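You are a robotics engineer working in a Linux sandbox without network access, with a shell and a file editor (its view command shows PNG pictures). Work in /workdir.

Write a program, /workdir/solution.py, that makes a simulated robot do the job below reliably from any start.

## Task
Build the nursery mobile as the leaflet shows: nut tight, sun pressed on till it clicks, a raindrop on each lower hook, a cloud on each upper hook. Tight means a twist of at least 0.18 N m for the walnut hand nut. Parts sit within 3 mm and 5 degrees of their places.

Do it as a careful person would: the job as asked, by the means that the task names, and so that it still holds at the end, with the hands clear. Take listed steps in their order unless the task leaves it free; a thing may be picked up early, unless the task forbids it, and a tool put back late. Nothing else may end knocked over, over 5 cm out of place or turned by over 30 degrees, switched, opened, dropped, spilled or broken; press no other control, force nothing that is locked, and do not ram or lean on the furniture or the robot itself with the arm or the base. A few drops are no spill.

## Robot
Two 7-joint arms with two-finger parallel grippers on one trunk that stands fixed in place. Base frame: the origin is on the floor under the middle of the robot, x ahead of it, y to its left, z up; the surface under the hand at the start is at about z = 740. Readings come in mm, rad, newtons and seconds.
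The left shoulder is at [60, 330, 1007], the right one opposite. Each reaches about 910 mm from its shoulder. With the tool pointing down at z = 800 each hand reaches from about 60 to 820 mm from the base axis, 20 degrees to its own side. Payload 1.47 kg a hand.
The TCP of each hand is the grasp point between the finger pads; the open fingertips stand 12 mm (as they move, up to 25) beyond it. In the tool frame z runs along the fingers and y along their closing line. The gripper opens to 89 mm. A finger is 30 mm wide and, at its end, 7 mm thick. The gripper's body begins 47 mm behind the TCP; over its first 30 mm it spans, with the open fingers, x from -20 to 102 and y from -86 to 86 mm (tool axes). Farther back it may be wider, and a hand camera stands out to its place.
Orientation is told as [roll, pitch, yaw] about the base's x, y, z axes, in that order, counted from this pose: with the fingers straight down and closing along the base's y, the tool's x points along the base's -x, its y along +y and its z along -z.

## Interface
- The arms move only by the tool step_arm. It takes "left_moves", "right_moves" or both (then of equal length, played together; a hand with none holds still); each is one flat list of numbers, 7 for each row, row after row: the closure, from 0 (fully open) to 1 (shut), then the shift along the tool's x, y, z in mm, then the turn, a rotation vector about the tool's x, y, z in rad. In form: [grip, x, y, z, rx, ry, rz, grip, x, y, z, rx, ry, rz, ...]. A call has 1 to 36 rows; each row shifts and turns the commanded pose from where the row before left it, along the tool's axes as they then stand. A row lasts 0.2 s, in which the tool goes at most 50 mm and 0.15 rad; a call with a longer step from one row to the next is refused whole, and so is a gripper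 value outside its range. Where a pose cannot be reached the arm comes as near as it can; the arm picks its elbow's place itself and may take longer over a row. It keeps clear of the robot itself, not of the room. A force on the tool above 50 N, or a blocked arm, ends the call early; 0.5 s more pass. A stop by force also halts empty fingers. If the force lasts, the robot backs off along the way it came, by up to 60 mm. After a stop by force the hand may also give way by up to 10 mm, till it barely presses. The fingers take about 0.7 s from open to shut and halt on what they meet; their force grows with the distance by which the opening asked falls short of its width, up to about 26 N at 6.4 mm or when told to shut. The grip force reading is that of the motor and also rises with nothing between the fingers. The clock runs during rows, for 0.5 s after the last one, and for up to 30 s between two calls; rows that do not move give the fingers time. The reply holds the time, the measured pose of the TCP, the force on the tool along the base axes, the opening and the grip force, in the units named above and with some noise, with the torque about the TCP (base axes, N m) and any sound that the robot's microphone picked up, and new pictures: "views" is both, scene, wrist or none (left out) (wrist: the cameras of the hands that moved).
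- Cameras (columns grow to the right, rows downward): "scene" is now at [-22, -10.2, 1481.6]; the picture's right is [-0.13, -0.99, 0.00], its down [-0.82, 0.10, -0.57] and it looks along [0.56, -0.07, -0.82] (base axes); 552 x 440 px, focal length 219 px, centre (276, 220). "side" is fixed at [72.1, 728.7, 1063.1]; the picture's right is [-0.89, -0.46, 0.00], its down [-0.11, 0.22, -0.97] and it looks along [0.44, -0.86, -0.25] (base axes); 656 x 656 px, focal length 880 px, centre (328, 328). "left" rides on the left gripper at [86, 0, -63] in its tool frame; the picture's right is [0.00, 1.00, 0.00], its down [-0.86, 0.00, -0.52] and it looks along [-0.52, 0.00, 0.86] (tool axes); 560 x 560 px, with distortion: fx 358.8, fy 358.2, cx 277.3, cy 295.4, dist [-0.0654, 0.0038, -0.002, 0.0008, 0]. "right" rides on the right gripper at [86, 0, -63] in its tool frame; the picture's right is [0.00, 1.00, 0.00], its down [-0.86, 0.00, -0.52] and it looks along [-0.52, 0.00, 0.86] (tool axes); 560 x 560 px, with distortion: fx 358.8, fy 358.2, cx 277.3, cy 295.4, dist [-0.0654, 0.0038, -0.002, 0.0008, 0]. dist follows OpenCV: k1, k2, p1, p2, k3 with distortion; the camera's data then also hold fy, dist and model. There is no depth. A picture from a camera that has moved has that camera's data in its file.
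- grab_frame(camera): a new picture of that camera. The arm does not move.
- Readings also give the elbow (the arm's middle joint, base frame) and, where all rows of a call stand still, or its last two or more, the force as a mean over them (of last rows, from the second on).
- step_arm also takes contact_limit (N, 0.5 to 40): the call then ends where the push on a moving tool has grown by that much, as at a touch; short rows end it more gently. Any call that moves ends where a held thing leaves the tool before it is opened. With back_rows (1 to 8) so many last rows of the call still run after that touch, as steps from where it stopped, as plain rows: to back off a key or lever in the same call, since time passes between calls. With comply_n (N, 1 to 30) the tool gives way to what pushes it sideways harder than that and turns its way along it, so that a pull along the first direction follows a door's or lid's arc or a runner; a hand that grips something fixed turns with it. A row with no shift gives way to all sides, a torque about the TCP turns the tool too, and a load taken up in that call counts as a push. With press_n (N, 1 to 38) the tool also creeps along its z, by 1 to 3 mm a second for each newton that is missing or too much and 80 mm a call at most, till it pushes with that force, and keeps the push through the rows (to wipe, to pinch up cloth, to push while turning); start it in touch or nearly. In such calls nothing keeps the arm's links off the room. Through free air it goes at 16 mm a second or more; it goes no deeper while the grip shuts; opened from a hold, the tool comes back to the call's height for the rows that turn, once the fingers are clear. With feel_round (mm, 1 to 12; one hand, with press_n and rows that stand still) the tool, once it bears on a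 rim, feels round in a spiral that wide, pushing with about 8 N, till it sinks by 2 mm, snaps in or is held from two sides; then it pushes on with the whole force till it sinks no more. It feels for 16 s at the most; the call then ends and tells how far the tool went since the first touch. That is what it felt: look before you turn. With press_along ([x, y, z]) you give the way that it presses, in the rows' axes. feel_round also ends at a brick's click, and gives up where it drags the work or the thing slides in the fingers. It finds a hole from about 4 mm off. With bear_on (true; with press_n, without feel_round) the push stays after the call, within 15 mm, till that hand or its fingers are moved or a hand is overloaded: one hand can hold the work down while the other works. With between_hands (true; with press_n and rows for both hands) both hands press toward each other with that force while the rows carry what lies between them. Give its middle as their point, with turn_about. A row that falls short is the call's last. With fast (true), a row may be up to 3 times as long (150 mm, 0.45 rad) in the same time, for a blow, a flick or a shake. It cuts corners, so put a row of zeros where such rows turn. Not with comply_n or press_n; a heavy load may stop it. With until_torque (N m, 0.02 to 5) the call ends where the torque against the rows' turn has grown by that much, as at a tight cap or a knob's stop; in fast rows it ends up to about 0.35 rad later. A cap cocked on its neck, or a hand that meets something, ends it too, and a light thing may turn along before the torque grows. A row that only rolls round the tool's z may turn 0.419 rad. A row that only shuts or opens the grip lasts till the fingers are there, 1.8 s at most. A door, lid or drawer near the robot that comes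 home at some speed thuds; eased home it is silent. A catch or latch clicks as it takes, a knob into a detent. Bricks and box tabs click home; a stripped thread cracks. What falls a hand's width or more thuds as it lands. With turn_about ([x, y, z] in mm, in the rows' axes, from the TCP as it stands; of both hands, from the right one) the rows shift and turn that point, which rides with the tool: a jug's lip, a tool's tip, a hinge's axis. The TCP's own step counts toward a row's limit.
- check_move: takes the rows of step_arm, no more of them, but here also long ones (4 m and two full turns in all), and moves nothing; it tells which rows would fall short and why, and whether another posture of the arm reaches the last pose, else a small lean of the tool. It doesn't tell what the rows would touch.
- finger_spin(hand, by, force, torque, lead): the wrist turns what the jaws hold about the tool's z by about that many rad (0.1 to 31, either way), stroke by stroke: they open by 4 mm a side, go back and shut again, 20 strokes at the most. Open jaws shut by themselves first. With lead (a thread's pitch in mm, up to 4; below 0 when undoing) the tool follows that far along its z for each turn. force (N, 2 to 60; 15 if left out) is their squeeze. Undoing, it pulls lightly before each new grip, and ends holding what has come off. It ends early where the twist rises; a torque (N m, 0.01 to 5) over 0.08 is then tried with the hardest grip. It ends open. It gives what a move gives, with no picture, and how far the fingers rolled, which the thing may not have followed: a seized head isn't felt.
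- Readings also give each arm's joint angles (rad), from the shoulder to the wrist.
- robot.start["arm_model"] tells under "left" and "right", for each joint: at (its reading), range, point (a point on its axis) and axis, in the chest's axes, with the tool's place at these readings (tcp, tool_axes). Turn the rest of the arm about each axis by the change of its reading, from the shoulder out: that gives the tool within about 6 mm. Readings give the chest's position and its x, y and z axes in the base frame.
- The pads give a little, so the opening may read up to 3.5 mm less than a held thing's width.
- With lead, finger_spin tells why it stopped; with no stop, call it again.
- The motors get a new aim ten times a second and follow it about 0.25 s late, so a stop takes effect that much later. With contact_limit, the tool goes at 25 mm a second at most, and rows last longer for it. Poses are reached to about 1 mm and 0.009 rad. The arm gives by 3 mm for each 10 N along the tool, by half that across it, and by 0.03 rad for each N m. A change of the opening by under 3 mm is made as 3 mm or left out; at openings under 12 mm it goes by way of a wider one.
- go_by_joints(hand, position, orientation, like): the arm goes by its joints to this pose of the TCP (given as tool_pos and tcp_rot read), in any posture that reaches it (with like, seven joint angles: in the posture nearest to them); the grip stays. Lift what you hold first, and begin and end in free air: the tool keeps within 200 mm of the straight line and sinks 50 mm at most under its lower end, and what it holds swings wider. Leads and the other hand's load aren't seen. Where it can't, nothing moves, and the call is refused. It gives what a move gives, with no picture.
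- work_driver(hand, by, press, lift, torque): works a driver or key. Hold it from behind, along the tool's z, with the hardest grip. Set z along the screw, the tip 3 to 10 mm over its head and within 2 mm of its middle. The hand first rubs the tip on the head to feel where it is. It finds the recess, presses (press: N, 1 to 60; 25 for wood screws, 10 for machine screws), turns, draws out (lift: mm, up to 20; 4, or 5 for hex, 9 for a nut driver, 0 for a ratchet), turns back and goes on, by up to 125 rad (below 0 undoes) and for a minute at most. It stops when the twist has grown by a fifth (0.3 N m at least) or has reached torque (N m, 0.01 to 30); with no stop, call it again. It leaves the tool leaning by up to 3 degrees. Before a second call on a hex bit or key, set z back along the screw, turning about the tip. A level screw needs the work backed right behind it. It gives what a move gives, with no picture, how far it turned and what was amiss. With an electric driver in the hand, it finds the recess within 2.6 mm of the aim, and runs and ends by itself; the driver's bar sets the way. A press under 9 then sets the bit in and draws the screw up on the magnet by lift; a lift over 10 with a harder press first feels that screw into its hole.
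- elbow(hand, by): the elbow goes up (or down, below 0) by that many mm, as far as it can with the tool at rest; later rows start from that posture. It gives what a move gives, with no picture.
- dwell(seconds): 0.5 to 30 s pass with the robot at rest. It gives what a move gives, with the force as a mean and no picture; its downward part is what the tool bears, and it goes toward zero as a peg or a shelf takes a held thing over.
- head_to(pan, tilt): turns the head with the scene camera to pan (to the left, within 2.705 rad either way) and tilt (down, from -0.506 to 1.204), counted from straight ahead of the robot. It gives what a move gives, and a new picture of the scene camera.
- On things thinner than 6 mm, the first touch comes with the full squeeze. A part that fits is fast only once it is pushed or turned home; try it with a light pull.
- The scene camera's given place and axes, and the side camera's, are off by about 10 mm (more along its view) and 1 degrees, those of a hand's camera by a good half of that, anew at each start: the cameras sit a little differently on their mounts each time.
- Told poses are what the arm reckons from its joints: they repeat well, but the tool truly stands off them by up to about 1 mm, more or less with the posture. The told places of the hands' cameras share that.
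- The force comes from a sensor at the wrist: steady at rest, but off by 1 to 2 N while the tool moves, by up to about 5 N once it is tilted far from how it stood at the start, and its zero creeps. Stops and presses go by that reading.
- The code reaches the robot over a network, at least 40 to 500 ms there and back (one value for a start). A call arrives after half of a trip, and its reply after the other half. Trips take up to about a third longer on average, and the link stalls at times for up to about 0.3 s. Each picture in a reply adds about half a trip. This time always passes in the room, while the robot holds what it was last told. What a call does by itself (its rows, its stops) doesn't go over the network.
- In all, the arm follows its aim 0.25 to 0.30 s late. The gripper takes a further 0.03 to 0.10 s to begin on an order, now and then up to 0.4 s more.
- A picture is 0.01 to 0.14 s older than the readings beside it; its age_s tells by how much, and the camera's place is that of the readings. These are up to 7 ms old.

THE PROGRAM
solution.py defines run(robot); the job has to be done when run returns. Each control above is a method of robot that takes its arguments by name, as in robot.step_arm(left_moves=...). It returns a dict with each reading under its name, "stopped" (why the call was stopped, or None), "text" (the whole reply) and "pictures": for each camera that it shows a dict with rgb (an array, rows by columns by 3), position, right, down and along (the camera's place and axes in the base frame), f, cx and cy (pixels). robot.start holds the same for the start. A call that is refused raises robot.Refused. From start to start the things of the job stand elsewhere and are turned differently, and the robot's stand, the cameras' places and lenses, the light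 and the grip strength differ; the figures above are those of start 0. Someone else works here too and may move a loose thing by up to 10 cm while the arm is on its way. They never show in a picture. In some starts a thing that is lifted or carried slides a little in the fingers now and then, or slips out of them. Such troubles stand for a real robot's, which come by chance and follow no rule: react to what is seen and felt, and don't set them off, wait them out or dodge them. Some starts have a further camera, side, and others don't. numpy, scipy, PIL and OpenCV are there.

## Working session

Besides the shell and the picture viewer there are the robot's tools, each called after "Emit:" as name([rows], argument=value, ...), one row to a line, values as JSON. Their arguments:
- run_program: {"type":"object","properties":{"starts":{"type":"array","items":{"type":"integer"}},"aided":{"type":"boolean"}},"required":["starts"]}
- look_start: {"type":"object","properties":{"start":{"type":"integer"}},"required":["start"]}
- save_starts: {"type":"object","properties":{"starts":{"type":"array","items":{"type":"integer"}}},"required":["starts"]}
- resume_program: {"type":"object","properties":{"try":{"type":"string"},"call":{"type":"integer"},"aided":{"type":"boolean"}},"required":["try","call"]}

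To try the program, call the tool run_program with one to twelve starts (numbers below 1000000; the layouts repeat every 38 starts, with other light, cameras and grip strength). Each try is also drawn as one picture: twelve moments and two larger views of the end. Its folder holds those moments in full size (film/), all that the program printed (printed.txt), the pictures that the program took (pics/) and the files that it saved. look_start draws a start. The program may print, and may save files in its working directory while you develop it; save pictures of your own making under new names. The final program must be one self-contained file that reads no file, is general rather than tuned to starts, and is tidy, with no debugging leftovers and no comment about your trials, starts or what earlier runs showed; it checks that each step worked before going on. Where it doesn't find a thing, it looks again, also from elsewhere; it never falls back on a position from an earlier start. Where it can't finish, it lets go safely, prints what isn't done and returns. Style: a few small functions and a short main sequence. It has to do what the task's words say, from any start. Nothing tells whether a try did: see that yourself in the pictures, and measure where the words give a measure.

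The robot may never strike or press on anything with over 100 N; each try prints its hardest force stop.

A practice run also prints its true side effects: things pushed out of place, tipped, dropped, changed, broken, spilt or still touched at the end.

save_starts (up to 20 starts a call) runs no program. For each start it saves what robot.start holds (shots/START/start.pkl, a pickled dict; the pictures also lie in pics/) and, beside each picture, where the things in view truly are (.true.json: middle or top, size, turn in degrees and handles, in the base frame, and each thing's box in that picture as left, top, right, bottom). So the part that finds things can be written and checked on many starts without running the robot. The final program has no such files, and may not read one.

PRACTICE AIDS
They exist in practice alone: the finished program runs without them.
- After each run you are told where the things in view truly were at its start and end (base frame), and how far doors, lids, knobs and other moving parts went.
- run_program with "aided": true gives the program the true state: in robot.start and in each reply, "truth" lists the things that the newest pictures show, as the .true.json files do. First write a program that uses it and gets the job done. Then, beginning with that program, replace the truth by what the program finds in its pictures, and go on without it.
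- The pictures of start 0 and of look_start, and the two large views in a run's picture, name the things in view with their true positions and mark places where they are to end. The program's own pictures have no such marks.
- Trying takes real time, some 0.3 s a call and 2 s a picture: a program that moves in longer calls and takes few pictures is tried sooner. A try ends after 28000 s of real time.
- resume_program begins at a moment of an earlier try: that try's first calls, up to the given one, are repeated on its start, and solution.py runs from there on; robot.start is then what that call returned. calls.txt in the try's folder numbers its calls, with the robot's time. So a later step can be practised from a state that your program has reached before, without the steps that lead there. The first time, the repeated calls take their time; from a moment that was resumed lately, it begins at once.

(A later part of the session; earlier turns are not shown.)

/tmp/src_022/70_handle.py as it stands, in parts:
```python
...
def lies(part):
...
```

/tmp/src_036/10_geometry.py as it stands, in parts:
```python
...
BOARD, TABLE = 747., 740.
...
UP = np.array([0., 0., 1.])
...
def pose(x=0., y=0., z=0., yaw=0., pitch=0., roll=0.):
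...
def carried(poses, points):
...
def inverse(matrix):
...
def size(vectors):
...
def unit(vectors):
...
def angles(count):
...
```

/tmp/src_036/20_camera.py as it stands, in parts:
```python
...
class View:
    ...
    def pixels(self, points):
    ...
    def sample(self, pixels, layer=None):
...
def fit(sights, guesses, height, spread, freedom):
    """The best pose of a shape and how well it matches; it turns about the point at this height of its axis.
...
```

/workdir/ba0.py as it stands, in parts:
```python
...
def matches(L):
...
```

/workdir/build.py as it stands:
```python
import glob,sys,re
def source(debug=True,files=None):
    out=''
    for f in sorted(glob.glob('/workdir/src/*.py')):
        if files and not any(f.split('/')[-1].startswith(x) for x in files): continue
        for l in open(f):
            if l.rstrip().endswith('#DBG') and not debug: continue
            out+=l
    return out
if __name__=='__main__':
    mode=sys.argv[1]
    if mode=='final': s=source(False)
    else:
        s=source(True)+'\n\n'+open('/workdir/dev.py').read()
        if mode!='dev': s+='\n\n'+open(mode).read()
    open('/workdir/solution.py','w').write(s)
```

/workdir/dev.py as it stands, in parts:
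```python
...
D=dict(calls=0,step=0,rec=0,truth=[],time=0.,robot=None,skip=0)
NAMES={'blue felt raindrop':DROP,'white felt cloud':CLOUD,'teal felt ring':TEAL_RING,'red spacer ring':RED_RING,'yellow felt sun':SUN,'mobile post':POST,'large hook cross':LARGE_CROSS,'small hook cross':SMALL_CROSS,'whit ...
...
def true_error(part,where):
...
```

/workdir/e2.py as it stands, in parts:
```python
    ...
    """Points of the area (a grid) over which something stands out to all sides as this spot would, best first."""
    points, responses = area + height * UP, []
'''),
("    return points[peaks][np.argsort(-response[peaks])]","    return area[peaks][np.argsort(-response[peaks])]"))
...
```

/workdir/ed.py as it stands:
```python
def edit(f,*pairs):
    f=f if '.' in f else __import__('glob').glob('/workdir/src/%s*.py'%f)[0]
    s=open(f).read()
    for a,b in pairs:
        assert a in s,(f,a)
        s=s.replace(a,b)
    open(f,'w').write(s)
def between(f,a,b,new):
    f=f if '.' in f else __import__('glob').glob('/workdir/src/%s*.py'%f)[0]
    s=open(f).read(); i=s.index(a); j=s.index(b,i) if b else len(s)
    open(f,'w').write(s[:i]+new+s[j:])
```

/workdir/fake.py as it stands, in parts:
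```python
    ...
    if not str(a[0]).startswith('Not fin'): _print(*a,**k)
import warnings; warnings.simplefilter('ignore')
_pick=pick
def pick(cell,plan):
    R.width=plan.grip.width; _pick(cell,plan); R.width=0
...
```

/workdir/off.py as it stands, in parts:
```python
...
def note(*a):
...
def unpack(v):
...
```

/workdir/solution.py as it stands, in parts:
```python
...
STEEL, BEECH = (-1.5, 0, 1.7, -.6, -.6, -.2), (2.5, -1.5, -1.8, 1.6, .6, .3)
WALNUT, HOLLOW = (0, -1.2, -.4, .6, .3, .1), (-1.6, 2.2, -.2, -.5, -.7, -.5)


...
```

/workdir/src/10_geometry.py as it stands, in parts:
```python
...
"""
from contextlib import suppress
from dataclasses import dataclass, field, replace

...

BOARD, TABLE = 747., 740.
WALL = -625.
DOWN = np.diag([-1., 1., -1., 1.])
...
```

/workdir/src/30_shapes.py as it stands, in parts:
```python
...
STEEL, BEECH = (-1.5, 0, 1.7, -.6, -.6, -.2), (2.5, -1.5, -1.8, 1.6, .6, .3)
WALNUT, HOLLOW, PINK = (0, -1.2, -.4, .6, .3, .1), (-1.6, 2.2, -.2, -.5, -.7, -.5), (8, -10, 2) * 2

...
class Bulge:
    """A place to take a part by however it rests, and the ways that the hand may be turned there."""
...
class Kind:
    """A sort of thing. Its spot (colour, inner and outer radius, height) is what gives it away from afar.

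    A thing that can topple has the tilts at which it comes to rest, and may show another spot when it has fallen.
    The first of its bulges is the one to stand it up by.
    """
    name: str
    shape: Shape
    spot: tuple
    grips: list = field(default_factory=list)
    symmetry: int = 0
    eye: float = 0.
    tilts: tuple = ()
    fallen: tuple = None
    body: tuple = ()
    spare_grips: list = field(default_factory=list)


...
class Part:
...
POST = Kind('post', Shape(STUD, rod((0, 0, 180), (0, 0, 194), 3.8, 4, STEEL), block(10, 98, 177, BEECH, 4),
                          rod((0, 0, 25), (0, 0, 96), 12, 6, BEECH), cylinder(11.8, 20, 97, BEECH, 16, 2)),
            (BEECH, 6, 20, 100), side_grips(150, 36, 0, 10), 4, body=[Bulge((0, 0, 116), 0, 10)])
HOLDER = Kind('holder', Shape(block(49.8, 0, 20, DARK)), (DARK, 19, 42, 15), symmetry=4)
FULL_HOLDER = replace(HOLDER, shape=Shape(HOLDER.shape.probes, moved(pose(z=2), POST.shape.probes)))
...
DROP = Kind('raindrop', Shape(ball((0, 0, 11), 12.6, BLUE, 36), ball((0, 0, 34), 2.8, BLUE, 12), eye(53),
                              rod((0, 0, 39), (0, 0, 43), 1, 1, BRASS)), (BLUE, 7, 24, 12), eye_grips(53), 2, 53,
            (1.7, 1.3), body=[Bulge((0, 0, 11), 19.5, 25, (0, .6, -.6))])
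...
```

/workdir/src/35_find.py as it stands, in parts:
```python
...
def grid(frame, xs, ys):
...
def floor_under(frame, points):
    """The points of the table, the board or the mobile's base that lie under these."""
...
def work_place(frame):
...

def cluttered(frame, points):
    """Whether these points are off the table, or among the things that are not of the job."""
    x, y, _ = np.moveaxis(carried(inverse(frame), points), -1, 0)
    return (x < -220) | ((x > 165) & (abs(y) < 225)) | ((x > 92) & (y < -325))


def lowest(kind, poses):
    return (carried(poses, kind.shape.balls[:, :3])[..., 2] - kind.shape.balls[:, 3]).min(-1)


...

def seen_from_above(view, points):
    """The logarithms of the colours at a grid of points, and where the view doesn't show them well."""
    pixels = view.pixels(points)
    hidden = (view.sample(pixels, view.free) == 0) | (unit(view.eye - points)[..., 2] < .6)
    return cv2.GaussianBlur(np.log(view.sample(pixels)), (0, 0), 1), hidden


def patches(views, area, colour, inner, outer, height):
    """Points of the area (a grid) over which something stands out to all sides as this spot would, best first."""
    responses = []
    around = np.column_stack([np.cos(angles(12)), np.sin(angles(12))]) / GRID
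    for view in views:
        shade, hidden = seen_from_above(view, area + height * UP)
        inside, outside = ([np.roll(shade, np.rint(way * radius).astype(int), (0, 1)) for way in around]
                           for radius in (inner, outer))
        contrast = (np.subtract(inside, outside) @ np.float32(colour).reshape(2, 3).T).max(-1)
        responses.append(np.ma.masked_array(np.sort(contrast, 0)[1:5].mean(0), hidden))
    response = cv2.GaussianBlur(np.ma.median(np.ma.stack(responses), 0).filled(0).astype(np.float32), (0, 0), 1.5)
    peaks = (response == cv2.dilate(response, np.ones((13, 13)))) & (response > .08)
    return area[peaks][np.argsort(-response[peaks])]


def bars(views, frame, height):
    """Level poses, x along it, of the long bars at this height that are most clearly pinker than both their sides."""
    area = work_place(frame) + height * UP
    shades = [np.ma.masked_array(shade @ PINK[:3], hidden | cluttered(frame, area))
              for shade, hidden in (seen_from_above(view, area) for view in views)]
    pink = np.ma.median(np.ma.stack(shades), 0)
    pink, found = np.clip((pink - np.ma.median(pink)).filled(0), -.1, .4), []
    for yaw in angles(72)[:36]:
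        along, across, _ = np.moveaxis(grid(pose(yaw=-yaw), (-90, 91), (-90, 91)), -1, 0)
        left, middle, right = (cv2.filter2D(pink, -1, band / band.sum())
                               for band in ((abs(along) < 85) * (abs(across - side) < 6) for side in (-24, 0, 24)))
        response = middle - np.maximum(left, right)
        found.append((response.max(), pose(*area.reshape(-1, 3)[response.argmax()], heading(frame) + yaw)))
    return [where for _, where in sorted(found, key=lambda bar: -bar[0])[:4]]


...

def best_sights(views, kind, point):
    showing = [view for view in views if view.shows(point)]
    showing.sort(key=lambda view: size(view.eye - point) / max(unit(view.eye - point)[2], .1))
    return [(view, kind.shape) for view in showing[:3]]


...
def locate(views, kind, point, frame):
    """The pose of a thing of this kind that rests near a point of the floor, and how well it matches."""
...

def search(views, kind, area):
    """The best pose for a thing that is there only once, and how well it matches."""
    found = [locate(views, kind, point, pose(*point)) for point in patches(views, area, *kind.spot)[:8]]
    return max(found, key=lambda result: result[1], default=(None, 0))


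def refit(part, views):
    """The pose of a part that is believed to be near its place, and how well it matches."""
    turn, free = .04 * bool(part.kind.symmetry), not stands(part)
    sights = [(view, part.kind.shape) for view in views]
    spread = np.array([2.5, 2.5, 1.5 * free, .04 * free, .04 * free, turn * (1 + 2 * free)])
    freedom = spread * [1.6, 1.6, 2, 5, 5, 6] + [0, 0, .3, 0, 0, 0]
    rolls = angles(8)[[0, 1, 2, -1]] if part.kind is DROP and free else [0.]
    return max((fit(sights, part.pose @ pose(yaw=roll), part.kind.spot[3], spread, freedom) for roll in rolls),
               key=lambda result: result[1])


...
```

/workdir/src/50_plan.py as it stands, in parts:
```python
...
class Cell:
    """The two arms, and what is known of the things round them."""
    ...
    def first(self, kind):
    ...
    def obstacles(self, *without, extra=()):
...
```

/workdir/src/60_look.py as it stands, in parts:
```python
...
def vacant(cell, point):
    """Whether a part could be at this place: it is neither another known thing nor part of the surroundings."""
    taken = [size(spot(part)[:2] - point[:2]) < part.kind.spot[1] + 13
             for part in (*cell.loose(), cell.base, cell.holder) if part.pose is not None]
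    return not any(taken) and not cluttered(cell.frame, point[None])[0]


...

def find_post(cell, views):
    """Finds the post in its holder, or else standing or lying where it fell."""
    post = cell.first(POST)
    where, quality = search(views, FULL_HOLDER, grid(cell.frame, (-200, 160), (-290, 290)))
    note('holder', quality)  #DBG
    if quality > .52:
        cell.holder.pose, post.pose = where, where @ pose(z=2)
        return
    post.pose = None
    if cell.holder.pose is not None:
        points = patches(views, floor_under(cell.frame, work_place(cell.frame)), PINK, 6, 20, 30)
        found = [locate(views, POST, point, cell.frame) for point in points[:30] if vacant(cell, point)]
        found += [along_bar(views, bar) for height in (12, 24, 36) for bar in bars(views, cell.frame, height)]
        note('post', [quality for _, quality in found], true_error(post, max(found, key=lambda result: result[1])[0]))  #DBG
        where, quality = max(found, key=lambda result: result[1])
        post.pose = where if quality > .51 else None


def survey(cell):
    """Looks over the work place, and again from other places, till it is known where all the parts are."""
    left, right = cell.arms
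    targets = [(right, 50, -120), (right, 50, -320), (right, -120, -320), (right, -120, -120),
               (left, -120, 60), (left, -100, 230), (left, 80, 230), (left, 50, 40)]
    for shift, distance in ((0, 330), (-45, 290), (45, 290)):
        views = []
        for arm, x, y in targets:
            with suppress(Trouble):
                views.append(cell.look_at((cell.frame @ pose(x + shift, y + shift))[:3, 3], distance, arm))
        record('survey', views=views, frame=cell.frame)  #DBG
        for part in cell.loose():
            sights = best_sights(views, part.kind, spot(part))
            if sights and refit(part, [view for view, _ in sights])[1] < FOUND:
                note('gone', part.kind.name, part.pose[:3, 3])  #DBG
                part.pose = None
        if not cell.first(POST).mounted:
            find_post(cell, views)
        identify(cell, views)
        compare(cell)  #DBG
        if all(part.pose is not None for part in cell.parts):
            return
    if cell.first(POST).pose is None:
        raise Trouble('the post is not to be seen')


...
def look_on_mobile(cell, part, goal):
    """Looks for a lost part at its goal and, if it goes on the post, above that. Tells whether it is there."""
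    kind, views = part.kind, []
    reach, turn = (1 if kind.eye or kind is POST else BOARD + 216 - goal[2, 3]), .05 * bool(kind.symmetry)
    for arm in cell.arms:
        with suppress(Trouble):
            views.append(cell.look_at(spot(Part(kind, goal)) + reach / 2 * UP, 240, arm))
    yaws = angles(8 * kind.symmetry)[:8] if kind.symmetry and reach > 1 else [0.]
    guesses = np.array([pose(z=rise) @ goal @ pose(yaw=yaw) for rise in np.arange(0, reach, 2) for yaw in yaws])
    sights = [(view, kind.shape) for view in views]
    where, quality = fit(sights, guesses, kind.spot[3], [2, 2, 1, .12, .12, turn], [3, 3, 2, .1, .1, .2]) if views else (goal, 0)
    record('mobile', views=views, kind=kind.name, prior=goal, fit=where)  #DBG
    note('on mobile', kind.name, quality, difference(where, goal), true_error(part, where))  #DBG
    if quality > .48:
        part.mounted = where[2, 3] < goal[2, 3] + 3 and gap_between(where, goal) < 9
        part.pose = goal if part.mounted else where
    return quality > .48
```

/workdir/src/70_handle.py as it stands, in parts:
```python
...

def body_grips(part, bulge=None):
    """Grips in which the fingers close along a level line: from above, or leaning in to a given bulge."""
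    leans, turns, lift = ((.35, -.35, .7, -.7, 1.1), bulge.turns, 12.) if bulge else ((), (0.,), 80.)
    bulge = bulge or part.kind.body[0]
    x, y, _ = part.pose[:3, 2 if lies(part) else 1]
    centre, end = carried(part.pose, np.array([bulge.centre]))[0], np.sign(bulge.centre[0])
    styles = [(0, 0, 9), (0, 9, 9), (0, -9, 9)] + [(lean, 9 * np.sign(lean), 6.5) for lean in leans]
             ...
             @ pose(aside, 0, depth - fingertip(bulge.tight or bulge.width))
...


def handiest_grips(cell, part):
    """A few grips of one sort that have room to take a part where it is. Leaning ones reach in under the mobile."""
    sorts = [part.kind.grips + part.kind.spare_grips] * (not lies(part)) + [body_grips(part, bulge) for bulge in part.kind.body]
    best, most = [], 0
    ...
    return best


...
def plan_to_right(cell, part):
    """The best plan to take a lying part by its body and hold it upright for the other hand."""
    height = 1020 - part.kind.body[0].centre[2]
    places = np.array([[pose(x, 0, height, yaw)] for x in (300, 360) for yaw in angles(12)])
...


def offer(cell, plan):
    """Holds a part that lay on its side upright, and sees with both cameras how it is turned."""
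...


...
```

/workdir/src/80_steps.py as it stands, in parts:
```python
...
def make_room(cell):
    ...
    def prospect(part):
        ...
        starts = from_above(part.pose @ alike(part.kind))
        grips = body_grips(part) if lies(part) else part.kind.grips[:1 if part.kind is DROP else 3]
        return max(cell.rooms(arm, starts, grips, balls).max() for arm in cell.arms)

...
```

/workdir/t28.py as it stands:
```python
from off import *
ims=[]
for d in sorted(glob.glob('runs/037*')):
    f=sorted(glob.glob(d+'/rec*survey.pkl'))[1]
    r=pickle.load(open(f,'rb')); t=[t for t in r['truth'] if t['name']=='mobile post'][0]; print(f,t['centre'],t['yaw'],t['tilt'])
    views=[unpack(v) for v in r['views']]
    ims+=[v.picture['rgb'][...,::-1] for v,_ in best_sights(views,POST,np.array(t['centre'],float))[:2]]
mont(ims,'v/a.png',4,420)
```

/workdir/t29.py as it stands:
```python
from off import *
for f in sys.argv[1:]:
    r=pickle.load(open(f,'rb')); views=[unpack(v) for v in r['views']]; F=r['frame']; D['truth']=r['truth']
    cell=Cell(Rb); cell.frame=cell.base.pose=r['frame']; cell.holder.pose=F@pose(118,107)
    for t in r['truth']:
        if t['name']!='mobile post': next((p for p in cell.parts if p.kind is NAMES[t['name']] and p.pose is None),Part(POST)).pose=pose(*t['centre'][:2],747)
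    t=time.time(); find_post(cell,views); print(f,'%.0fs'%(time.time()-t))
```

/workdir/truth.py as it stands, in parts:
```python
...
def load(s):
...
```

```bash
cd /workdir; export OMP_NUM_THREADS=1; cat > t30.py <<'E'
from off import *
def at_stud(views,p):
    sights=best_sights(views,POST,p)
    G=[pose(*p,yaw,np.pi/2+s)@pose(z=-f) for yaw in angles(120) for s in(-.15,0,.15) for f in(187,199)]
    return fit(sights,G,190,[3,3,3,.02,.02,.02],[4,4,4,.08,.08,.1]) if sights else (None,0.)
for f in sys.argv[1:]:
    r=pickle.load(open(f,'rb')); views=[unpack(v) for v in r['views']]; F=r['frame']; D['truth']=r['truth']
    cell=Cell(Rb); cell.frame=cell.base.pose=r['frame']; cell.holder.pose=F@pose(118,107)
    for t in r['truth']:
        if t['name']!='mobile post': next((p for p in cell.parts if p.kind is NAMES[t['name']] and p.pose is None),Part(POST)).pose=pose(*t['centre'][:2],747)
    t=time.time(); R=[]
    for h in(12,36):
        P=[p+h*UP for p in patches(views,work_place(F),(-2.6,0,2.9)*2,1,14,h) if vacant(cell,p)][:12]
        R+=[at_stud(views,p) for p in P]
    note(f[5:],[q for _,q in R],true_error(Part(POST),max(R,key=lambda r:r[1])[0]),'%.0fs'%(time.time()-t))
E
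(python t30.py runs/033_start22/rec_2*survey.pkl runs/033_start32/rec_398_survey.pkl runs/037_start3/rec_1[46]*survey.pkl > /tmp/a0 & python t30.py  runs/037_start5/rec_1[4-9]*survey.pkl  runs/037_start0/rec_146*survey.pkl > /tmp/a1; wait); cat /tmp/a0 /tmp/a1 | grep -v holder
```

```text
033_start22/rec_242_survey.pkl [0.36 0.22 0.33 0.33 0.33 0.36 0.20 0.40 0.35 0.43 0.33 0.31 0.27 0.31 0.40 0.30 0.34 0.35 0.16 0.30 0.31 0.33 0.37 0.29] TRUE e[ -85.6 -118.5  -9.4] yaw 14 tilt 88/90 12s
033_start22/rec_287_survey.pkl [0.34 0.41 0.37 0.34 0.33 0.20 0.40 0.39 0.36 0.40 0.31 0.22 0.31 0.31 0.39 0.30 0.30 0.16 0.31 0.26 0.34 0.31 0.15 0.28] TRUE e[427.9 219.9 -0.6] yaw -26 tilt 90/90 11s
033_start32/rec_398_survey.pkl [0.64 0.45 0.25 0.44 0.41 0.47 0.39 0.35 0.46 0.41 0.39 0.24 0.30 0.54 0.25 0.38 0.39 0.32 0.36 0.27 0.25 0.35 0.50 0.28] TRUE e[-0.1 0.7 -0.9] yaw 30 tilt 91/90 11s
037_start3/rec_144_survey.pkl [0.27 0.62 0.34 0.44 0.40 0.34 0.44 0.39 0.39 0.15 0.35 0.38 0.24 0.42 0.25 0.50 0.37 0.21 0.38 0.28 0.29 0.39 0.30 0.33] TRUE e[-0.7 1.2 -0.9] yaw -35 tilt 91/90 11s
037_start3/rec_164_survey.pkl [0.62 0.31 0.35 0.36 0.32 0.41 0.38 0.43 0.40 0.34 0.40 0.33 0.30 0.27 0.27 0.63 0.39 0.30 0.38 0.36 0.27 0.27 0.17 0.27] TRUE e[-0.3 1.5 7.5] yaw -3 tilt 85/90 11s
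037_start5/rec_142_survey.pkl [0.37 0.37 0.37 0.42 0.49 0.39 0.46 0.54 0.31 0.35 0.24 0.45 0.30 0.46 0.64 0.37 0.36 0.40 0.45 0.45 0.26 0.36 0.26 0.17] TRUE e[ 0.3 -0.7 1.4] yaw 16 tilt 89/89 10s
037_start5/rec_160_survey.pkl [0.47 0.49 0.41 0.44 0.43 0.48 0.41 0.47 0.46 0.39 0.20 0.37 0.28 0.32 0.41 0.40 0.55 0.32 0.45 0.40 0.51 0.34 0.28 0.34] TRUE e[ 0.2 -0.3 1.2] yaw 12 tilt 89/89 11s
037_start5/rec_178_survey.pkl [0.32 0.21 0.47 0.48 0.52 0.43 0.40 0.44 0.51 0.51 0.40 0.45 0.33 0.34 0.34 0.21 0.32 0.46 0.32 0.53 0.46 0.41 0.28 0.37] TRUE e[-0.5 -0.9 0.7] yaw 7 tilt 89/89 12s
037_start5/rec_196_survey.pkl [0.33 0.34 0.25 0.41 0.40 0.26 0.40 0.36 0.13 0.47 0.47 0.21 0.60 0.28 0.37 0.36 0.25 0.28 0.34 0.18 0.28 0.35 0.34 0.36] TRUE e[ 0.3 -0.3 2.1] yaw 11 tilt 89/89 12s
037_start0/rec_146_survey.pkl [0.35 0.27 0.36 0.23 0.33 0.37 0.33 0.38 0.29 0.35 0.38 0.35 0.27 0.36 0.24 0.33 0.27 0.32 0.18 0.31 0.29 0.23 0.34 0.32] TRUE e[-311. -108.4 -103.9] yaw -10 tilt 81/0 11s
```

```bash
cd /workdir; export OMP_NUM_THREADS=1; python - <<'E'
from ed import *
between('35',"def bars(","def best_sights","")
between('35',"def seen_from_above(","def patches","")
edit('35',("    responses = []\n","    points, responses = area + height * UP, []\n"),
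("        shade, hidden = seen_from_above(view, area + height * UP)\n","        pixels = view.pixels(points)\n        shade = cv2.GaussianBlur(np.log(view.sample(pixels)), (0, 0), 1)\n"),
("        contrast = (np.subtract","        hidden = (view.sample(pixels, view.free) == 0) | (unit(view.eye - points)[..., 2] < .6)\n        contrast = (np.subtract"),
("def search(",'''def locate_by_stud(views, point):
    """The pose of the post if it lies with its stud at this point, and how well it matches."""
    guesses = [pose(*point, yaw, np.pi / 2 + slope) @ pose(z=-length)
               for yaw in angles(120) for slope in (-.15, 0, .15) for length in (187, 199)]
    sights = best_sights(views, POST, point)
    return fit(sights, guesses, 190, [3, 3, 3, .02, .02, .02], [4, 4, 4, .08, .08, .1]) if sights else (None, 0.)


def search('''))
between('35',"def cluttered(","def lowest","")
edit('60',("""    taken = [size(spot""","""    x, y, _ = carried(inverse(cell.frame), point[None])[0]
    taken = [size(spot"""),
("    return not any(taken) and not cluttered(cell.frame, point[None])[0]","    return not (any(taken) or x < -220 or (x > 165 and abs(y) < 225) or (x > 92 and y < -325))"))
between('60',"def find_post(","def survey",'''def find_post(cell, views):
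    """Finds the post in its holder, or else where it fell: standing, by its pink foot, or lying, by its stud."""
    post, area = cell.first(POST), work_place(cell.frame)
    where, quality = search(views, FULL_HOLDER, grid(cell.frame, (-200, 160), (-290, 290)))
    note('holder', quality)  #DBG
    post.pose = None
    if quality > .52:
        cell.holder.pose, post.pose = where, where @ pose(z=2)
    elif cell.holder.pose is not None:
        feet = [point for point in patches(views, floor_under(cell.frame, area), PINK, 6, 20, 30) if vacant(cell, point)]
        found = [locate(views, POST, point, cell.frame) for point in feet[:12]]
        for height in (12, 36):
            studs = [point for point in patches(views, area, GREY, 1, 14, height) if vacant(cell, point)]
            found += [locate_by_stud(views, point + height * UP) for point in studs[:12]]
        where, quality = max(found, key=lambda result: result[1], default=(None, 0))
        note('post', quality, true_error(post, where))  #DBG
        post.pose = where if quality > .52 else None


''')
edit('30',("WALNUT, HOLLOW, PINK = (0, -1.2, -.4, .6, .3, .1), (-1.6, 2.2, -.2, -.5, -.7, -.5), (8, -10, 2) * 2","WALNUT, HOLLOW = (0, -1.2, -.4, .6, .3, .1), (-1.6, 2.2, -.2, -.5, -.7, -.5)\nPINK, GREY = (8, -10, 2) * 2, (-2.6, 0, 2.9) * 2"),
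("body=[Bulge((0, 0, 116), 0, 10)])","body=[Bulge((0, 0, 116), 0, 10)])"))
E
python t29.py runs/037_start5/rec_142*survey.pkl runs/037_start0/rec_146*survey.pkl; grep -n "CHAOS" runs/037*/notes.txt; sed -n 112,124p runs/037_start5/calls.txt; grep -n "TROUBLE" runs/037_start[05]/notes.txt | head -3
```

```text
holder 0.40
post 0.64 TRUE e[ 0.3 -0.7 1.4] yaw 16 tilt 89/89
runs/037_start5/rec_142_survey.pkl 15s
holder 0.32
post 0.66 TRUE e[ 0.3 -0.2 0.4] yaw 3 tilt 0/0
runs/037_start0/rec_146_survey.pkl 19s
runs/037_start0/notes.txt:62:119 232s CHAOS dropped post 0.32 [ 539.7  65.1 1006.8]
runs/037_start2/notes.txt:70:134 314s CHAOS dropped post 0.34 [ 537.5  62.7 1006.2]
runs/037_start3/notes.txt:65:117 230s CHAOS dropped post 0.58 [ 510.1 138.8 1007.7]
runs/037_start5/notes.txt:62:115 214s CHAOS dropped post 0.55 [ 462.5  90.5 1007.7]
112 210.5 s go_by_joints
113 211.7 s step_arm
114 213.0 s step_arm
115 214.4 s step_arm
116 216.1 s go_by_joints
117 216.9 s step_arm
118 219.2 s go_by_joints
119 220.0 s step_arm
120 221.2 s step_arm
121 222.2 s go_by_joints
122 223.0 s step_arm
123 224.7 s go_by_joints
124 226.6 s go_by_joints
runs/037_start0/notes.txt:64:123 238s TROUBLE the post is not in the hand
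runs/037_start0/notes.txt:133:182 342s TROUBLE the post is not to be seen
runs/037_start0/notes.txt:200:240 464s TROUBLE the post is not to be seen
```

```bash
cd /workdir; export OMP_NUM_THREADS=1; python - <<'E'
from ed import *
edit('30',("body=[Bulge((0, 0, 116), 0, 10)])","\n            body=[Bulge((0, 0, 116), 0, 10), Bulge((0, 0, 76), 0, 24), Bulge((0, 0, 45), 0, 24)])"),("10), 4, \n","10), 4,\n"),
("    The first of its bulges is the one to stand it up by.\n","    The first of its bulges is the one to stand it up by; the post has more of those.\n"))
edit('35',("    rolls = angles(8)[[0, 1, 2, -1]] if part.kind is DROP and free else [0.]\n","    rolls = {DROP: angles(8)[:4], POST: angles(16)[:4]}.get(part.kind, [0.]) if free else [0.]\n"))
between('70',"def body_grips(","    x, y, _ = part.pose[:3, 2",'''def body_grips(part, bulge, leaning=False):
    """Grips at a bulge in which the fingers close along a level line: from above, or also leaning."""
    leans, turns, lift = ((.35, -.35, .7, -.7, 1.1), bulge.turns, 12.) if leaning else ((), (0.,), 80.)
''')
edit('70',("[body_grips(part, bulge) for bulge in part.kind.body]","[body_grips(part, bulge, True) for bulge in part.kind.body]"))
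between('70',"    height = 1020 - part.kind.body[0]","def offer",'''    places = np.array([[pose(x, 0, 900 if part.kind is POST else 1010, yaw)] for x in (300, 360) for yaw in angles(12)])
    for bulge in part.kind.body[:3 if part.kind is POST else 1]:
        plan = cell.plan(part, places, cell.obstacles(part), body_grips(part, bulge))
        if plan.worth > 1:
            break
    return plan


''')
edit('80',("body_grips(part) if lies(part)","body_grips(part, part.kind.body[0]) if lies(part)"))
E
sed -n '/^def pick/,/^def let_go/p' src/70_handle.py | grep -n "lies" ; python build.py x/chaos1.py
```

```text
2:    """Takes a part from where it lies, or from the other hand, and lifts it."""
14:    if lies(part):
```

Emit:
run_program(starts=[0,3,5,7], aided=true)

```text
start 0: the program ran to its end; ended at 390 s after 202 calls; force stops 0; side effects: none; picture: runs/038_start0/film.png
truly, at the start (base frame, mm): mobile post middle [578.0, 99.0, 852.0], turned -91.0 degrees; teal felt ring middle [566.0, 240.0, 752.0], turned -91.0 degrees; large hook cross middle [385.0, 184.0, 756.0], turned -91.0 degrees; white spacer sleeve middle [340.0, 24.0, 769.0], turned 79.0 degrees; small hook cross middle [530.0, -210.0, 756.0], turned -91.0 degrees; red spacer ring middle [282.0, 45.0, 752.0], turned -136.0 degrees; blue felt raindrop middle [348.0, -89.0, 779.0], turned 128.0 degrees; white felt cloud middle [356.0, -166.0, 774.0], turned -91.0 degrees; blue felt raindrop middle [468.0, -357.0, 750.0], turned 177.0 degrees; white felt cloud middle [380.0, -257.0, 774.0], turned -91.0 degrees; blue felt raindrop middle [445.0, -245.0, 779.0], turned -19.0 degrees; white felt cloud middle [329.0, -21.0, 774.0], turned -9.0 degrees; blue felt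 raindrop middle [341.0, -345.0, 772.0], turned 81.0 degrees; white felt cloud middle [478.0, -104.0, 774.0], turned 171.0 degrees; walnut hand nut middle [405.0, -108.0, 754.0], turned 173.0 degrees; yellow felt sun middle [587.0, -121.0, 762.0], turned -91.0 degrees
truly, at the end (base frame, mm): mobile post middle [460.0, -8.0, 854.0], turned 89.0 degrees; teal felt ring middle [460.0, -9.0, 776.0], turned 130.0 degrees; large hook cross middle [385.0, 184.0, 756.0], turned -91.0 degrees; white spacer sleeve middle [340.0, 24.0, 769.0], turned 79.0 degrees; small hook cross middle [530.0, -210.0, 756.0], turned -91.0 degrees; red spacer ring middle [282.0, 45.0, 752.0], turned -136.0 degrees; blue felt raindrop middle [278.0, -94.0, 779.0], turned 0.0 degrees; white felt cloud middle [356.0, -166.0, 774.0], turned -91.0 degrees; blue felt raindrop middle [468.0, -357.0, 750.0], turned 177.0 degrees; white felt cloud middle [380.0, -257.0, 774.0], turned -91.0 degrees; blue felt raindrop middle [445.0, -245.0, 779.0], turned -19.0 degrees; white felt cloud middle [329.0, -21.0, 774.0], turned -9.0 degrees; blue felt raindrop middle [341.0, -345.0, 772.0], turned 81.0 degrees; white felt cloud middle [276.0, -215.0, 774.0], turned 0.0 degrees; walnut hand nut middle [405.0, -108.0, 754.0], turned 173.0 degrees; yellow felt sun middle [587.0, -121.0, 762.0], turned -91.0 degrees
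stack: the post is not in the hand
stack: the teal ring is not in the hand

start 3: the program ran to its end; ended at 810 s after 349 calls; force stops 0; side effects: none; picture: runs/038_start3/film.png
truly, at the start (base frame, mm): mobile post middle [578.0, 199.0, 852.0], turned -91.0 degrees; teal felt ring middle [566.0, 340.0, 752.0], turned -91.0 degrees; large hook cross middle [385.0, 284.0, 756.0], turned -91.0 degrees; white spacer sleeve middle [526.0, 267.0, 769.0], turned -57.0 degrees; small hook cross middle [530.0, -110.0, 756.0], turned -91.0 degrees; red spacer ring middle [420.0, -99.0, 752.0], turned -21.0 degrees; blue felt raindrop middle [493.0, -13.0, 779.0], turned -108.0 degrees; white felt cloud middle [352.0, 96.0, 774.0], turned -52.0 degrees; blue felt raindrop middle [416.0, -244.0, 772.0], turned 123.0 degrees; white felt cloud middle [354.0, -154.0, 774.0], turned -91.0 degrees; blue felt raindrop middle [473.0, -226.0, 772.0], turned 72.0 degrees; white felt cloud middle [397.0, -24.0, 774.0], turned 12.0 degrees; blue felt raindrop middle [288.0, -244.0, 772.0], turned -129.0 degrees; white felt cloud middle [353.0, -88.0, 774.0], turned 138.0 degrees; walnut hand nut middle [289.0, -80.0, 754.0], turned 169.0 degrees; yellow felt sun middle [564.0, 63.0, 762.0], turned 97.0 degrees
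truly, at the end (base frame, mm): mobile post middle [584.0, 235.0, 781.0], turned 10.0 degrees; teal felt ring middle [566.0, 340.0, 752.0], turned -91.0 degrees; large hook cross middle [385.0, 284.0, 756.0], turned -91.0 degrees; white spacer sleeve middle [526.0, 267.0, 769.0], turned -57.0 degrees; small hook cross middle [530.0, -110.0, 756.0], turned -91.0 degrees; red spacer ring middle [420.0, -99.0, 752.0], turned -21.0 degrees; blue felt raindrop middle [281.0, 127.0, 779.0], turned 0.0 degrees; white felt cloud middle [352.0, 96.0, 774.0], turned -52.0 degrees; blue felt raindrop middle [416.0, -244.0, 772.0], turned 123.0 degrees; white felt cloud middle [354.0, -154.0, 774.0], turned -91.0 degrees; blue felt raindrop middle [473.0, -226.0, 772.0], turned 72.0 degrees; white felt cloud middle [397.0, -24.0, 774.0], turned 12.0 degrees; blue felt raindrop middle [288.0, -244.0, 772.0], turned -129.0 degrees; white felt cloud middle [353.0, -88.0, 774.0], turned 138.0 degrees; walnut hand nut middle [289.0, -80.0, 754.0], turned 169.0 degrees; yellow felt sun middle [278.0, 35.0, 762.0], turned -111.0 degrees
stack: the post is not in the hand
stack: the post is not to be seen
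stack: the post is not to be seen
stack: the post is not to be seen
stack: the post is not to be seen
Not finished, because the post is not to be seen. Not in place: post, teal ring, large cross, sleeve, small cross, red ring, nut, sun, raindrop, cloud, raindrop, cloud, raindrop, cloud, raindrop, cloud.

start 5: the program ran to its end; ended at 460 s after 198 calls; force stops 0; side effects: none; picture: runs/038_start5/film.png
truly, at the start (base frame, mm): mobile post middle [528.0, 149.0, 852.0], turned -91.0 degrees; teal felt ring middle [516.0, 290.0, 752.0], turned -91.0 degrees; large hook cross middle [335.0, 234.0, 756.0], turned -91.0 degrees; white spacer sleeve middle [597.0, 278.0, 769.0], turned -29.0 degrees; small hook cross middle [480.0, -160.0, 756.0], turned -91.0 degrees; red spacer ring middle [229.0, 54.0, 752.0], turned 92.0 degrees; blue felt raindrop middle [298.0, 69.0, 779.0], turned -112.0 degrees; white felt cloud middle [378.0, -146.0, 774.0], turned 27.0 degrees; blue felt raindrop middle [300.0, 8.0, 779.0], turned -46.0 degrees; white felt cloud middle [248.0, -84.0, 774.0], turned -15.0 degrees; blue felt raindrop middle [290.0, -273.0, 772.0], turned 109.0 degrees; white felt cloud middle [257.0, -205.0, 774.0], turned 111.0 degrees; blue felt raindrop middle [415.0, -253.0, 779.0], turned 8.0 degrees; white felt cloud middle [337.0, -216.0, 774.0], turned 153.0 degrees; walnut hand nut middle [310.0, -47.0, 754.0], turned -134.0 degrees; yellow felt sun middle [537.0, -71.0, 762.0], turned -91.0 degrees
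truly, at the end (base frame, mm): mobile post middle [566.0, 178.0, 759.0], turned 178.0 degrees; teal felt ring middle [510.0, 293.0, 752.0], turned -93.0 degrees; large hook cross middle [335.0, 234.0, 756.0], turned -91.0 degrees; white spacer sleeve middle [597.0, 278.0, 769.0], turned -29.0 degrees; small hook cross middle [480.0, -160.0, 756.0], turned -91.0 degrees; red spacer ring middle [229.0, 54.0, 752.0], turned 92.0 degrees; blue felt raindrop middle [233.0, 136.0, 779.0], turned 0.0 degrees; white felt cloud middle [378.0, -146.0, 774.0], turned 27.0 degrees; blue felt raindrop middle [229.0, -14.0, 779.0], turned -180.0 degrees; white felt cloud middle [248.0, -84.0, 774.0], turned -15.0 degrees; blue felt raindrop middle [290.0, -273.0, 772.0], turned 109.0 degrees; white felt cloud middle [257.0, -205.0, 774.0], turned 111.0 degrees; blue felt raindrop middle [415.0, -253.0, 779.0], turned 8.0 degrees; white felt cloud middle [337.0, -216.0, 774.0], turned 153.0 degrees; walnut hand nut middle [310.0, -47.0, 754.0], turned -134.0 degrees; yellow felt sun middle [537.0, -71.0, 762.0], turned -91.0 degrees
stack: the post is not in the hand
stack: there is no room to take the post
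stack: there is no room to take the post
stack: there is no room to take the post
stack: there is no room to take the post
Not finished, because there is no room to take the post. Not in place: post, teal ring, large cross, sleeve, small cross, red ring, nut, sun, raindrop, cloud, raindrop, cloud, raindrop, cloud, raindrop, cloud.

start 7: the program ran to its end; ended at 397 s after 203 calls; force stops 0; side effects: none; picture: runs/038_start7/film.png
truly, at the start (base frame, mm): mobile post middle [528.0, 49.0, 852.0], turned -91.0 degrees; teal felt ring middle [516.0, 189.0, 752.0], turned -91.0 degrees; large hook cross middle [335.0, 134.0, 756.0], turned -91.0 degrees; white spacer sleeve middle [514.0, 114.0, 769.0], turned -91.0 degrees; small hook cross middle [480.0, -260.0, 756.0], turned -91.0 degrees; red spacer ring middle [235.0, 2.0, 752.0], turned -169.0 degrees; blue felt raindrop middle [291.0, -119.0, 779.0], turned 47.0 degrees; white felt cloud middle [425.0, -385.0, 767.0], turned 130.0 degrees; blue felt raindrop middle [243.0, -112.0, 779.0], turned 80.0 degrees; white felt cloud middle [255.0, -388.0, 767.0], turned -7.0 degrees; blue felt raindrop middle [301.0, -27.0, 779.0], turned -8.0 degrees; white felt cloud middle [365.0, -182.0, 774.0], turned 30.0 degrees; blue felt raindrop middle [296.0, -271.0, 779.0], turned -122.0 degrees; white felt cloud middle [328.0, -350.0, 774.0], turned -13.0 degrees; walnut hand nut middle [285.0, -203.0, 754.0], turned -39.0 degrees; yellow felt sun middle [513.0, -160.0, 762.0], turned -6.0 degrees
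truly, at the end (base frame, mm): mobile post middle [410.0, -58.0, 854.0], turned -1.0 degrees; teal felt ring middle [410.0, -59.0, 776.0], turned 153.0 degrees; large hook cross middle [335.0, 134.0, 756.0], turned -91.0 degrees; white spacer sleeve middle [514.0, 114.0, 769.0], turned -91.0 degrees; small hook cross middle [480.0, -260.0, 756.0], turned -91.0 degrees; red spacer ring middle [235.0, 2.0, 752.0], turned -169.0 degrees; blue felt raindrop middle [291.0, -119.0, 779.0], turned 47.0 degrees; white felt cloud middle [425.0, -385.0, 767.0], turned 130.0 degrees; blue felt raindrop middle [243.0, -112.0, 779.0], turned 80.0 degrees; white felt cloud middle [255.0, -388.0, 767.0], turned -7.0 degrees; blue felt raindrop middle [227.0, -174.0, 779.0], turned 180.0 degrees; white felt cloud middle [365.0, -182.0, 774.0], turned 30.0 degrees; blue felt raindrop middle [296.0, -271.0, 779.0], turned -122.0 degrees; white felt cloud middle [328.0, -350.0, 774.0], turned -13.0 degrees; walnut hand nut middle [285.0, -203.0, 754.0], turned -39.0 degrees; yellow felt sun middle [513.0, -160.0, 762.0], turned -6.0 degrees
stack: the post is not in the hand
stack: the teal ring is not in the hand
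```

```bash
cd /workdir; export OMP_NUM_THREADS=1; cat > sh <<'E'
#!/bin/bash
# sh RUN [from-pattern] [lines]
grep -v "identify\|POSTURE\|^[0-9]* [0-9]*s    " /workdir/runs/$1/notes.txt | sed -n "/${2:-STEP}/,\$p" | head -${3:-40} | cut -c1-${4:-190}
E
chmod +x sh; ./sh 038_start0 "CHAOS dropped teal" 20; ./sh 038_start7 "CHAOS dropped teal" 8; ./sh 038_start5 CHAOS 14; ./sh 038_start3 CHAOS 10;  sed -i 's/037\*/038_start[35]/' t28.py; python t28.py
```

```text
190 372s CHAOS dropped teal ring 1 [ 457.5  -4.8 1049.3]
194 376s hold teal ring 55.30 0.00 slid 0.00 [ 0.  0.  0.6 -0.  0.  0. ] TRUE e[ -0.5  0.8 251.9] yaw 0 tilt 0/0
194 376s TROUBLE the teal ring is not in the hand
201 387s on mobile teal ring 0.81 [ 0.6 -0.5 2.4 -7.2 8.6 1.8] TRUE e[0.8 0.5 2.3] yaw 0 tilt 11/0
202 390s === END cpu 50
192 379s CHAOS dropped teal ring 1 [ 407.8 -54.4 1050. ]
196 384s hold teal ring 55.30 0.00 slid 0.00 [ 0. -0.  0.1 -0.  0.  0. ] TRUE e[ 0.3  0.6 252.1] yaw 0 tilt 0/0
196 384s TROUBLE the teal ring is not in the hand
202 394s on mobile teal ring 0.79 [-0.6 -0.8 0.4 -4.6 9.2 -1.1] TRUE e[0. 0.1 0.3] yaw 0 tilt 10/0
203 397s === END cpu 61
115 218s CHAOS dropped post 0.55 [ 462.8  90.4 1007.1]
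119 224s hold post 0.00 0.07 slid 0.08 [-0.7 0. -1.5 -0. -0.2 0. ] TRUE e[-155.8 -136.1 180.4] yaw 1 tilt 0/90
119 224s TROUBLE the post is not in the hand
125 232s on mobile post 0.21 [ 2.6 25.5 3.7 13.2 -3.2 2.8] TRUE e[-158.8 -134.3  96.3] yaw 3 tilt 14/90
142 255s holder 0.40
142 255s post 0.60 TRUE e[-0.  0.1 0.7] yaw 0 tilt 90/90
142 255s aside post [563.2 74.6 759.6] 0 None
142 255s aside sleeve [596.9 278.2 747. ] 0 None
142 255s aside teal ring [516.2 289.1 746.9] 0 None
142 255s pick post left [563.2 74.6 759.6] worth -13.47 grip body
142 255s TROUBLE there is no room to take the post
160 310s holder 0.34
160 310s post 0.62 TRUE e[-1.3 0.7 10.5] yaw -36 tilt 98/90
160 310s aside post [559.8 76.3 783.7] 0 None
117 227s CHAOS dropped post 0.58 [ 509.5 138.7 1007.6]
121 232s hold post 0.00 0.18 slid 0.19 [-0.8 0.1 -0.7 -0. -0.3 0. ] TRUE e[-124.3 -142.7 158.6] yaw -11 tilt 0/90
121 232s TROUBLE the post is not in the hand
127 242s on mobile post 0.36 [-5.2 1.3 -3.4 -1.4 3.9 -4.5] TRUE e[-122.3 -139.  69.8] yaw -16 tilt 4/90
144 268s holder 0.31
144 268s post 0.44 TRUE e[-356.9  -4.  -37.8] yaw 7 tilt 83/90
162 315s holder 0.34
162 315s post 0.41 TRUE e[ 3.6 -27.5 -13.3] yaw 18 tilt 96/90
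180 362s holder 0.34
180 362s post 0.46 TRUE e[-366.4  36.5 -42.6] yaw 6 tilt 79/90
runs/038_start3/rec_144_survey.pkl [584.0, 235.0, 781.0] 10.0 90
runs/038_start5/rec_142_survey.pkl [566.0, 178.0, 759.0] 178.0 90
```

View /workdir/v/a.png

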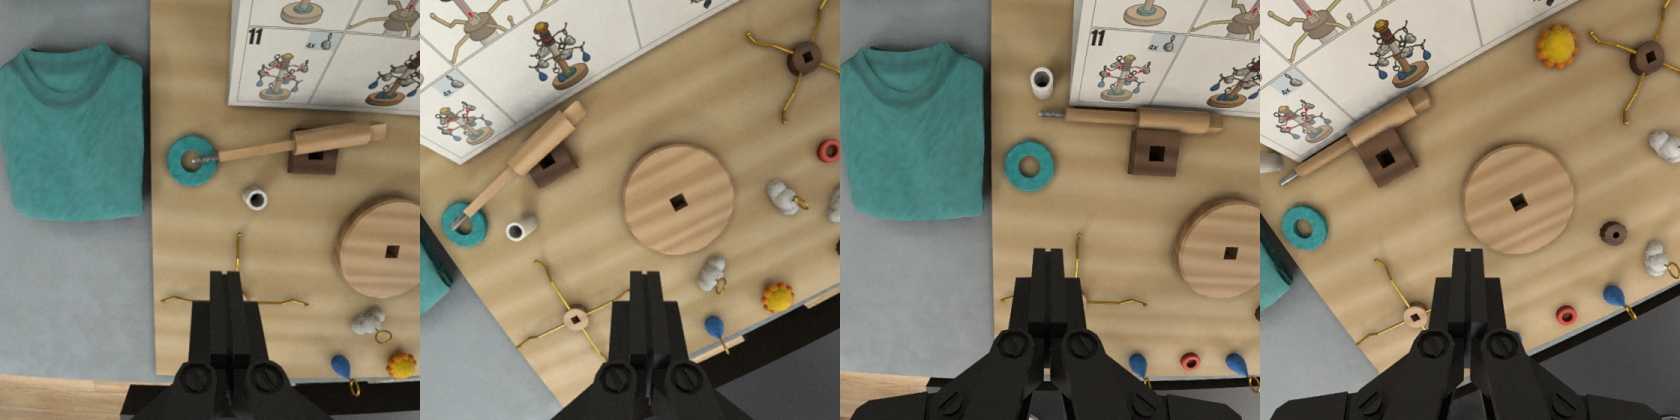

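```bash
cd /workdir; export OMP_NUM_THREADS=1; python - <<'E'
from ed import *
edit('60',("where[2, 3] < goal[2, 3] + 3 and","where[2, 3] < goal[2, 3] + 5 and"))
edit('10',("from contextlib import suppress\n","import warnings\nfrom contextlib import suppress\n"),("BOARD, TABLE = 747., 740.\n","warnings.filterwarnings('ignore', 'Gimbal lock')\n\nBOARD, TABLE = 747., 740.\n"))
E
python build.py dev; cp -r src /tmp/src_039
```

```text
(no output)
```

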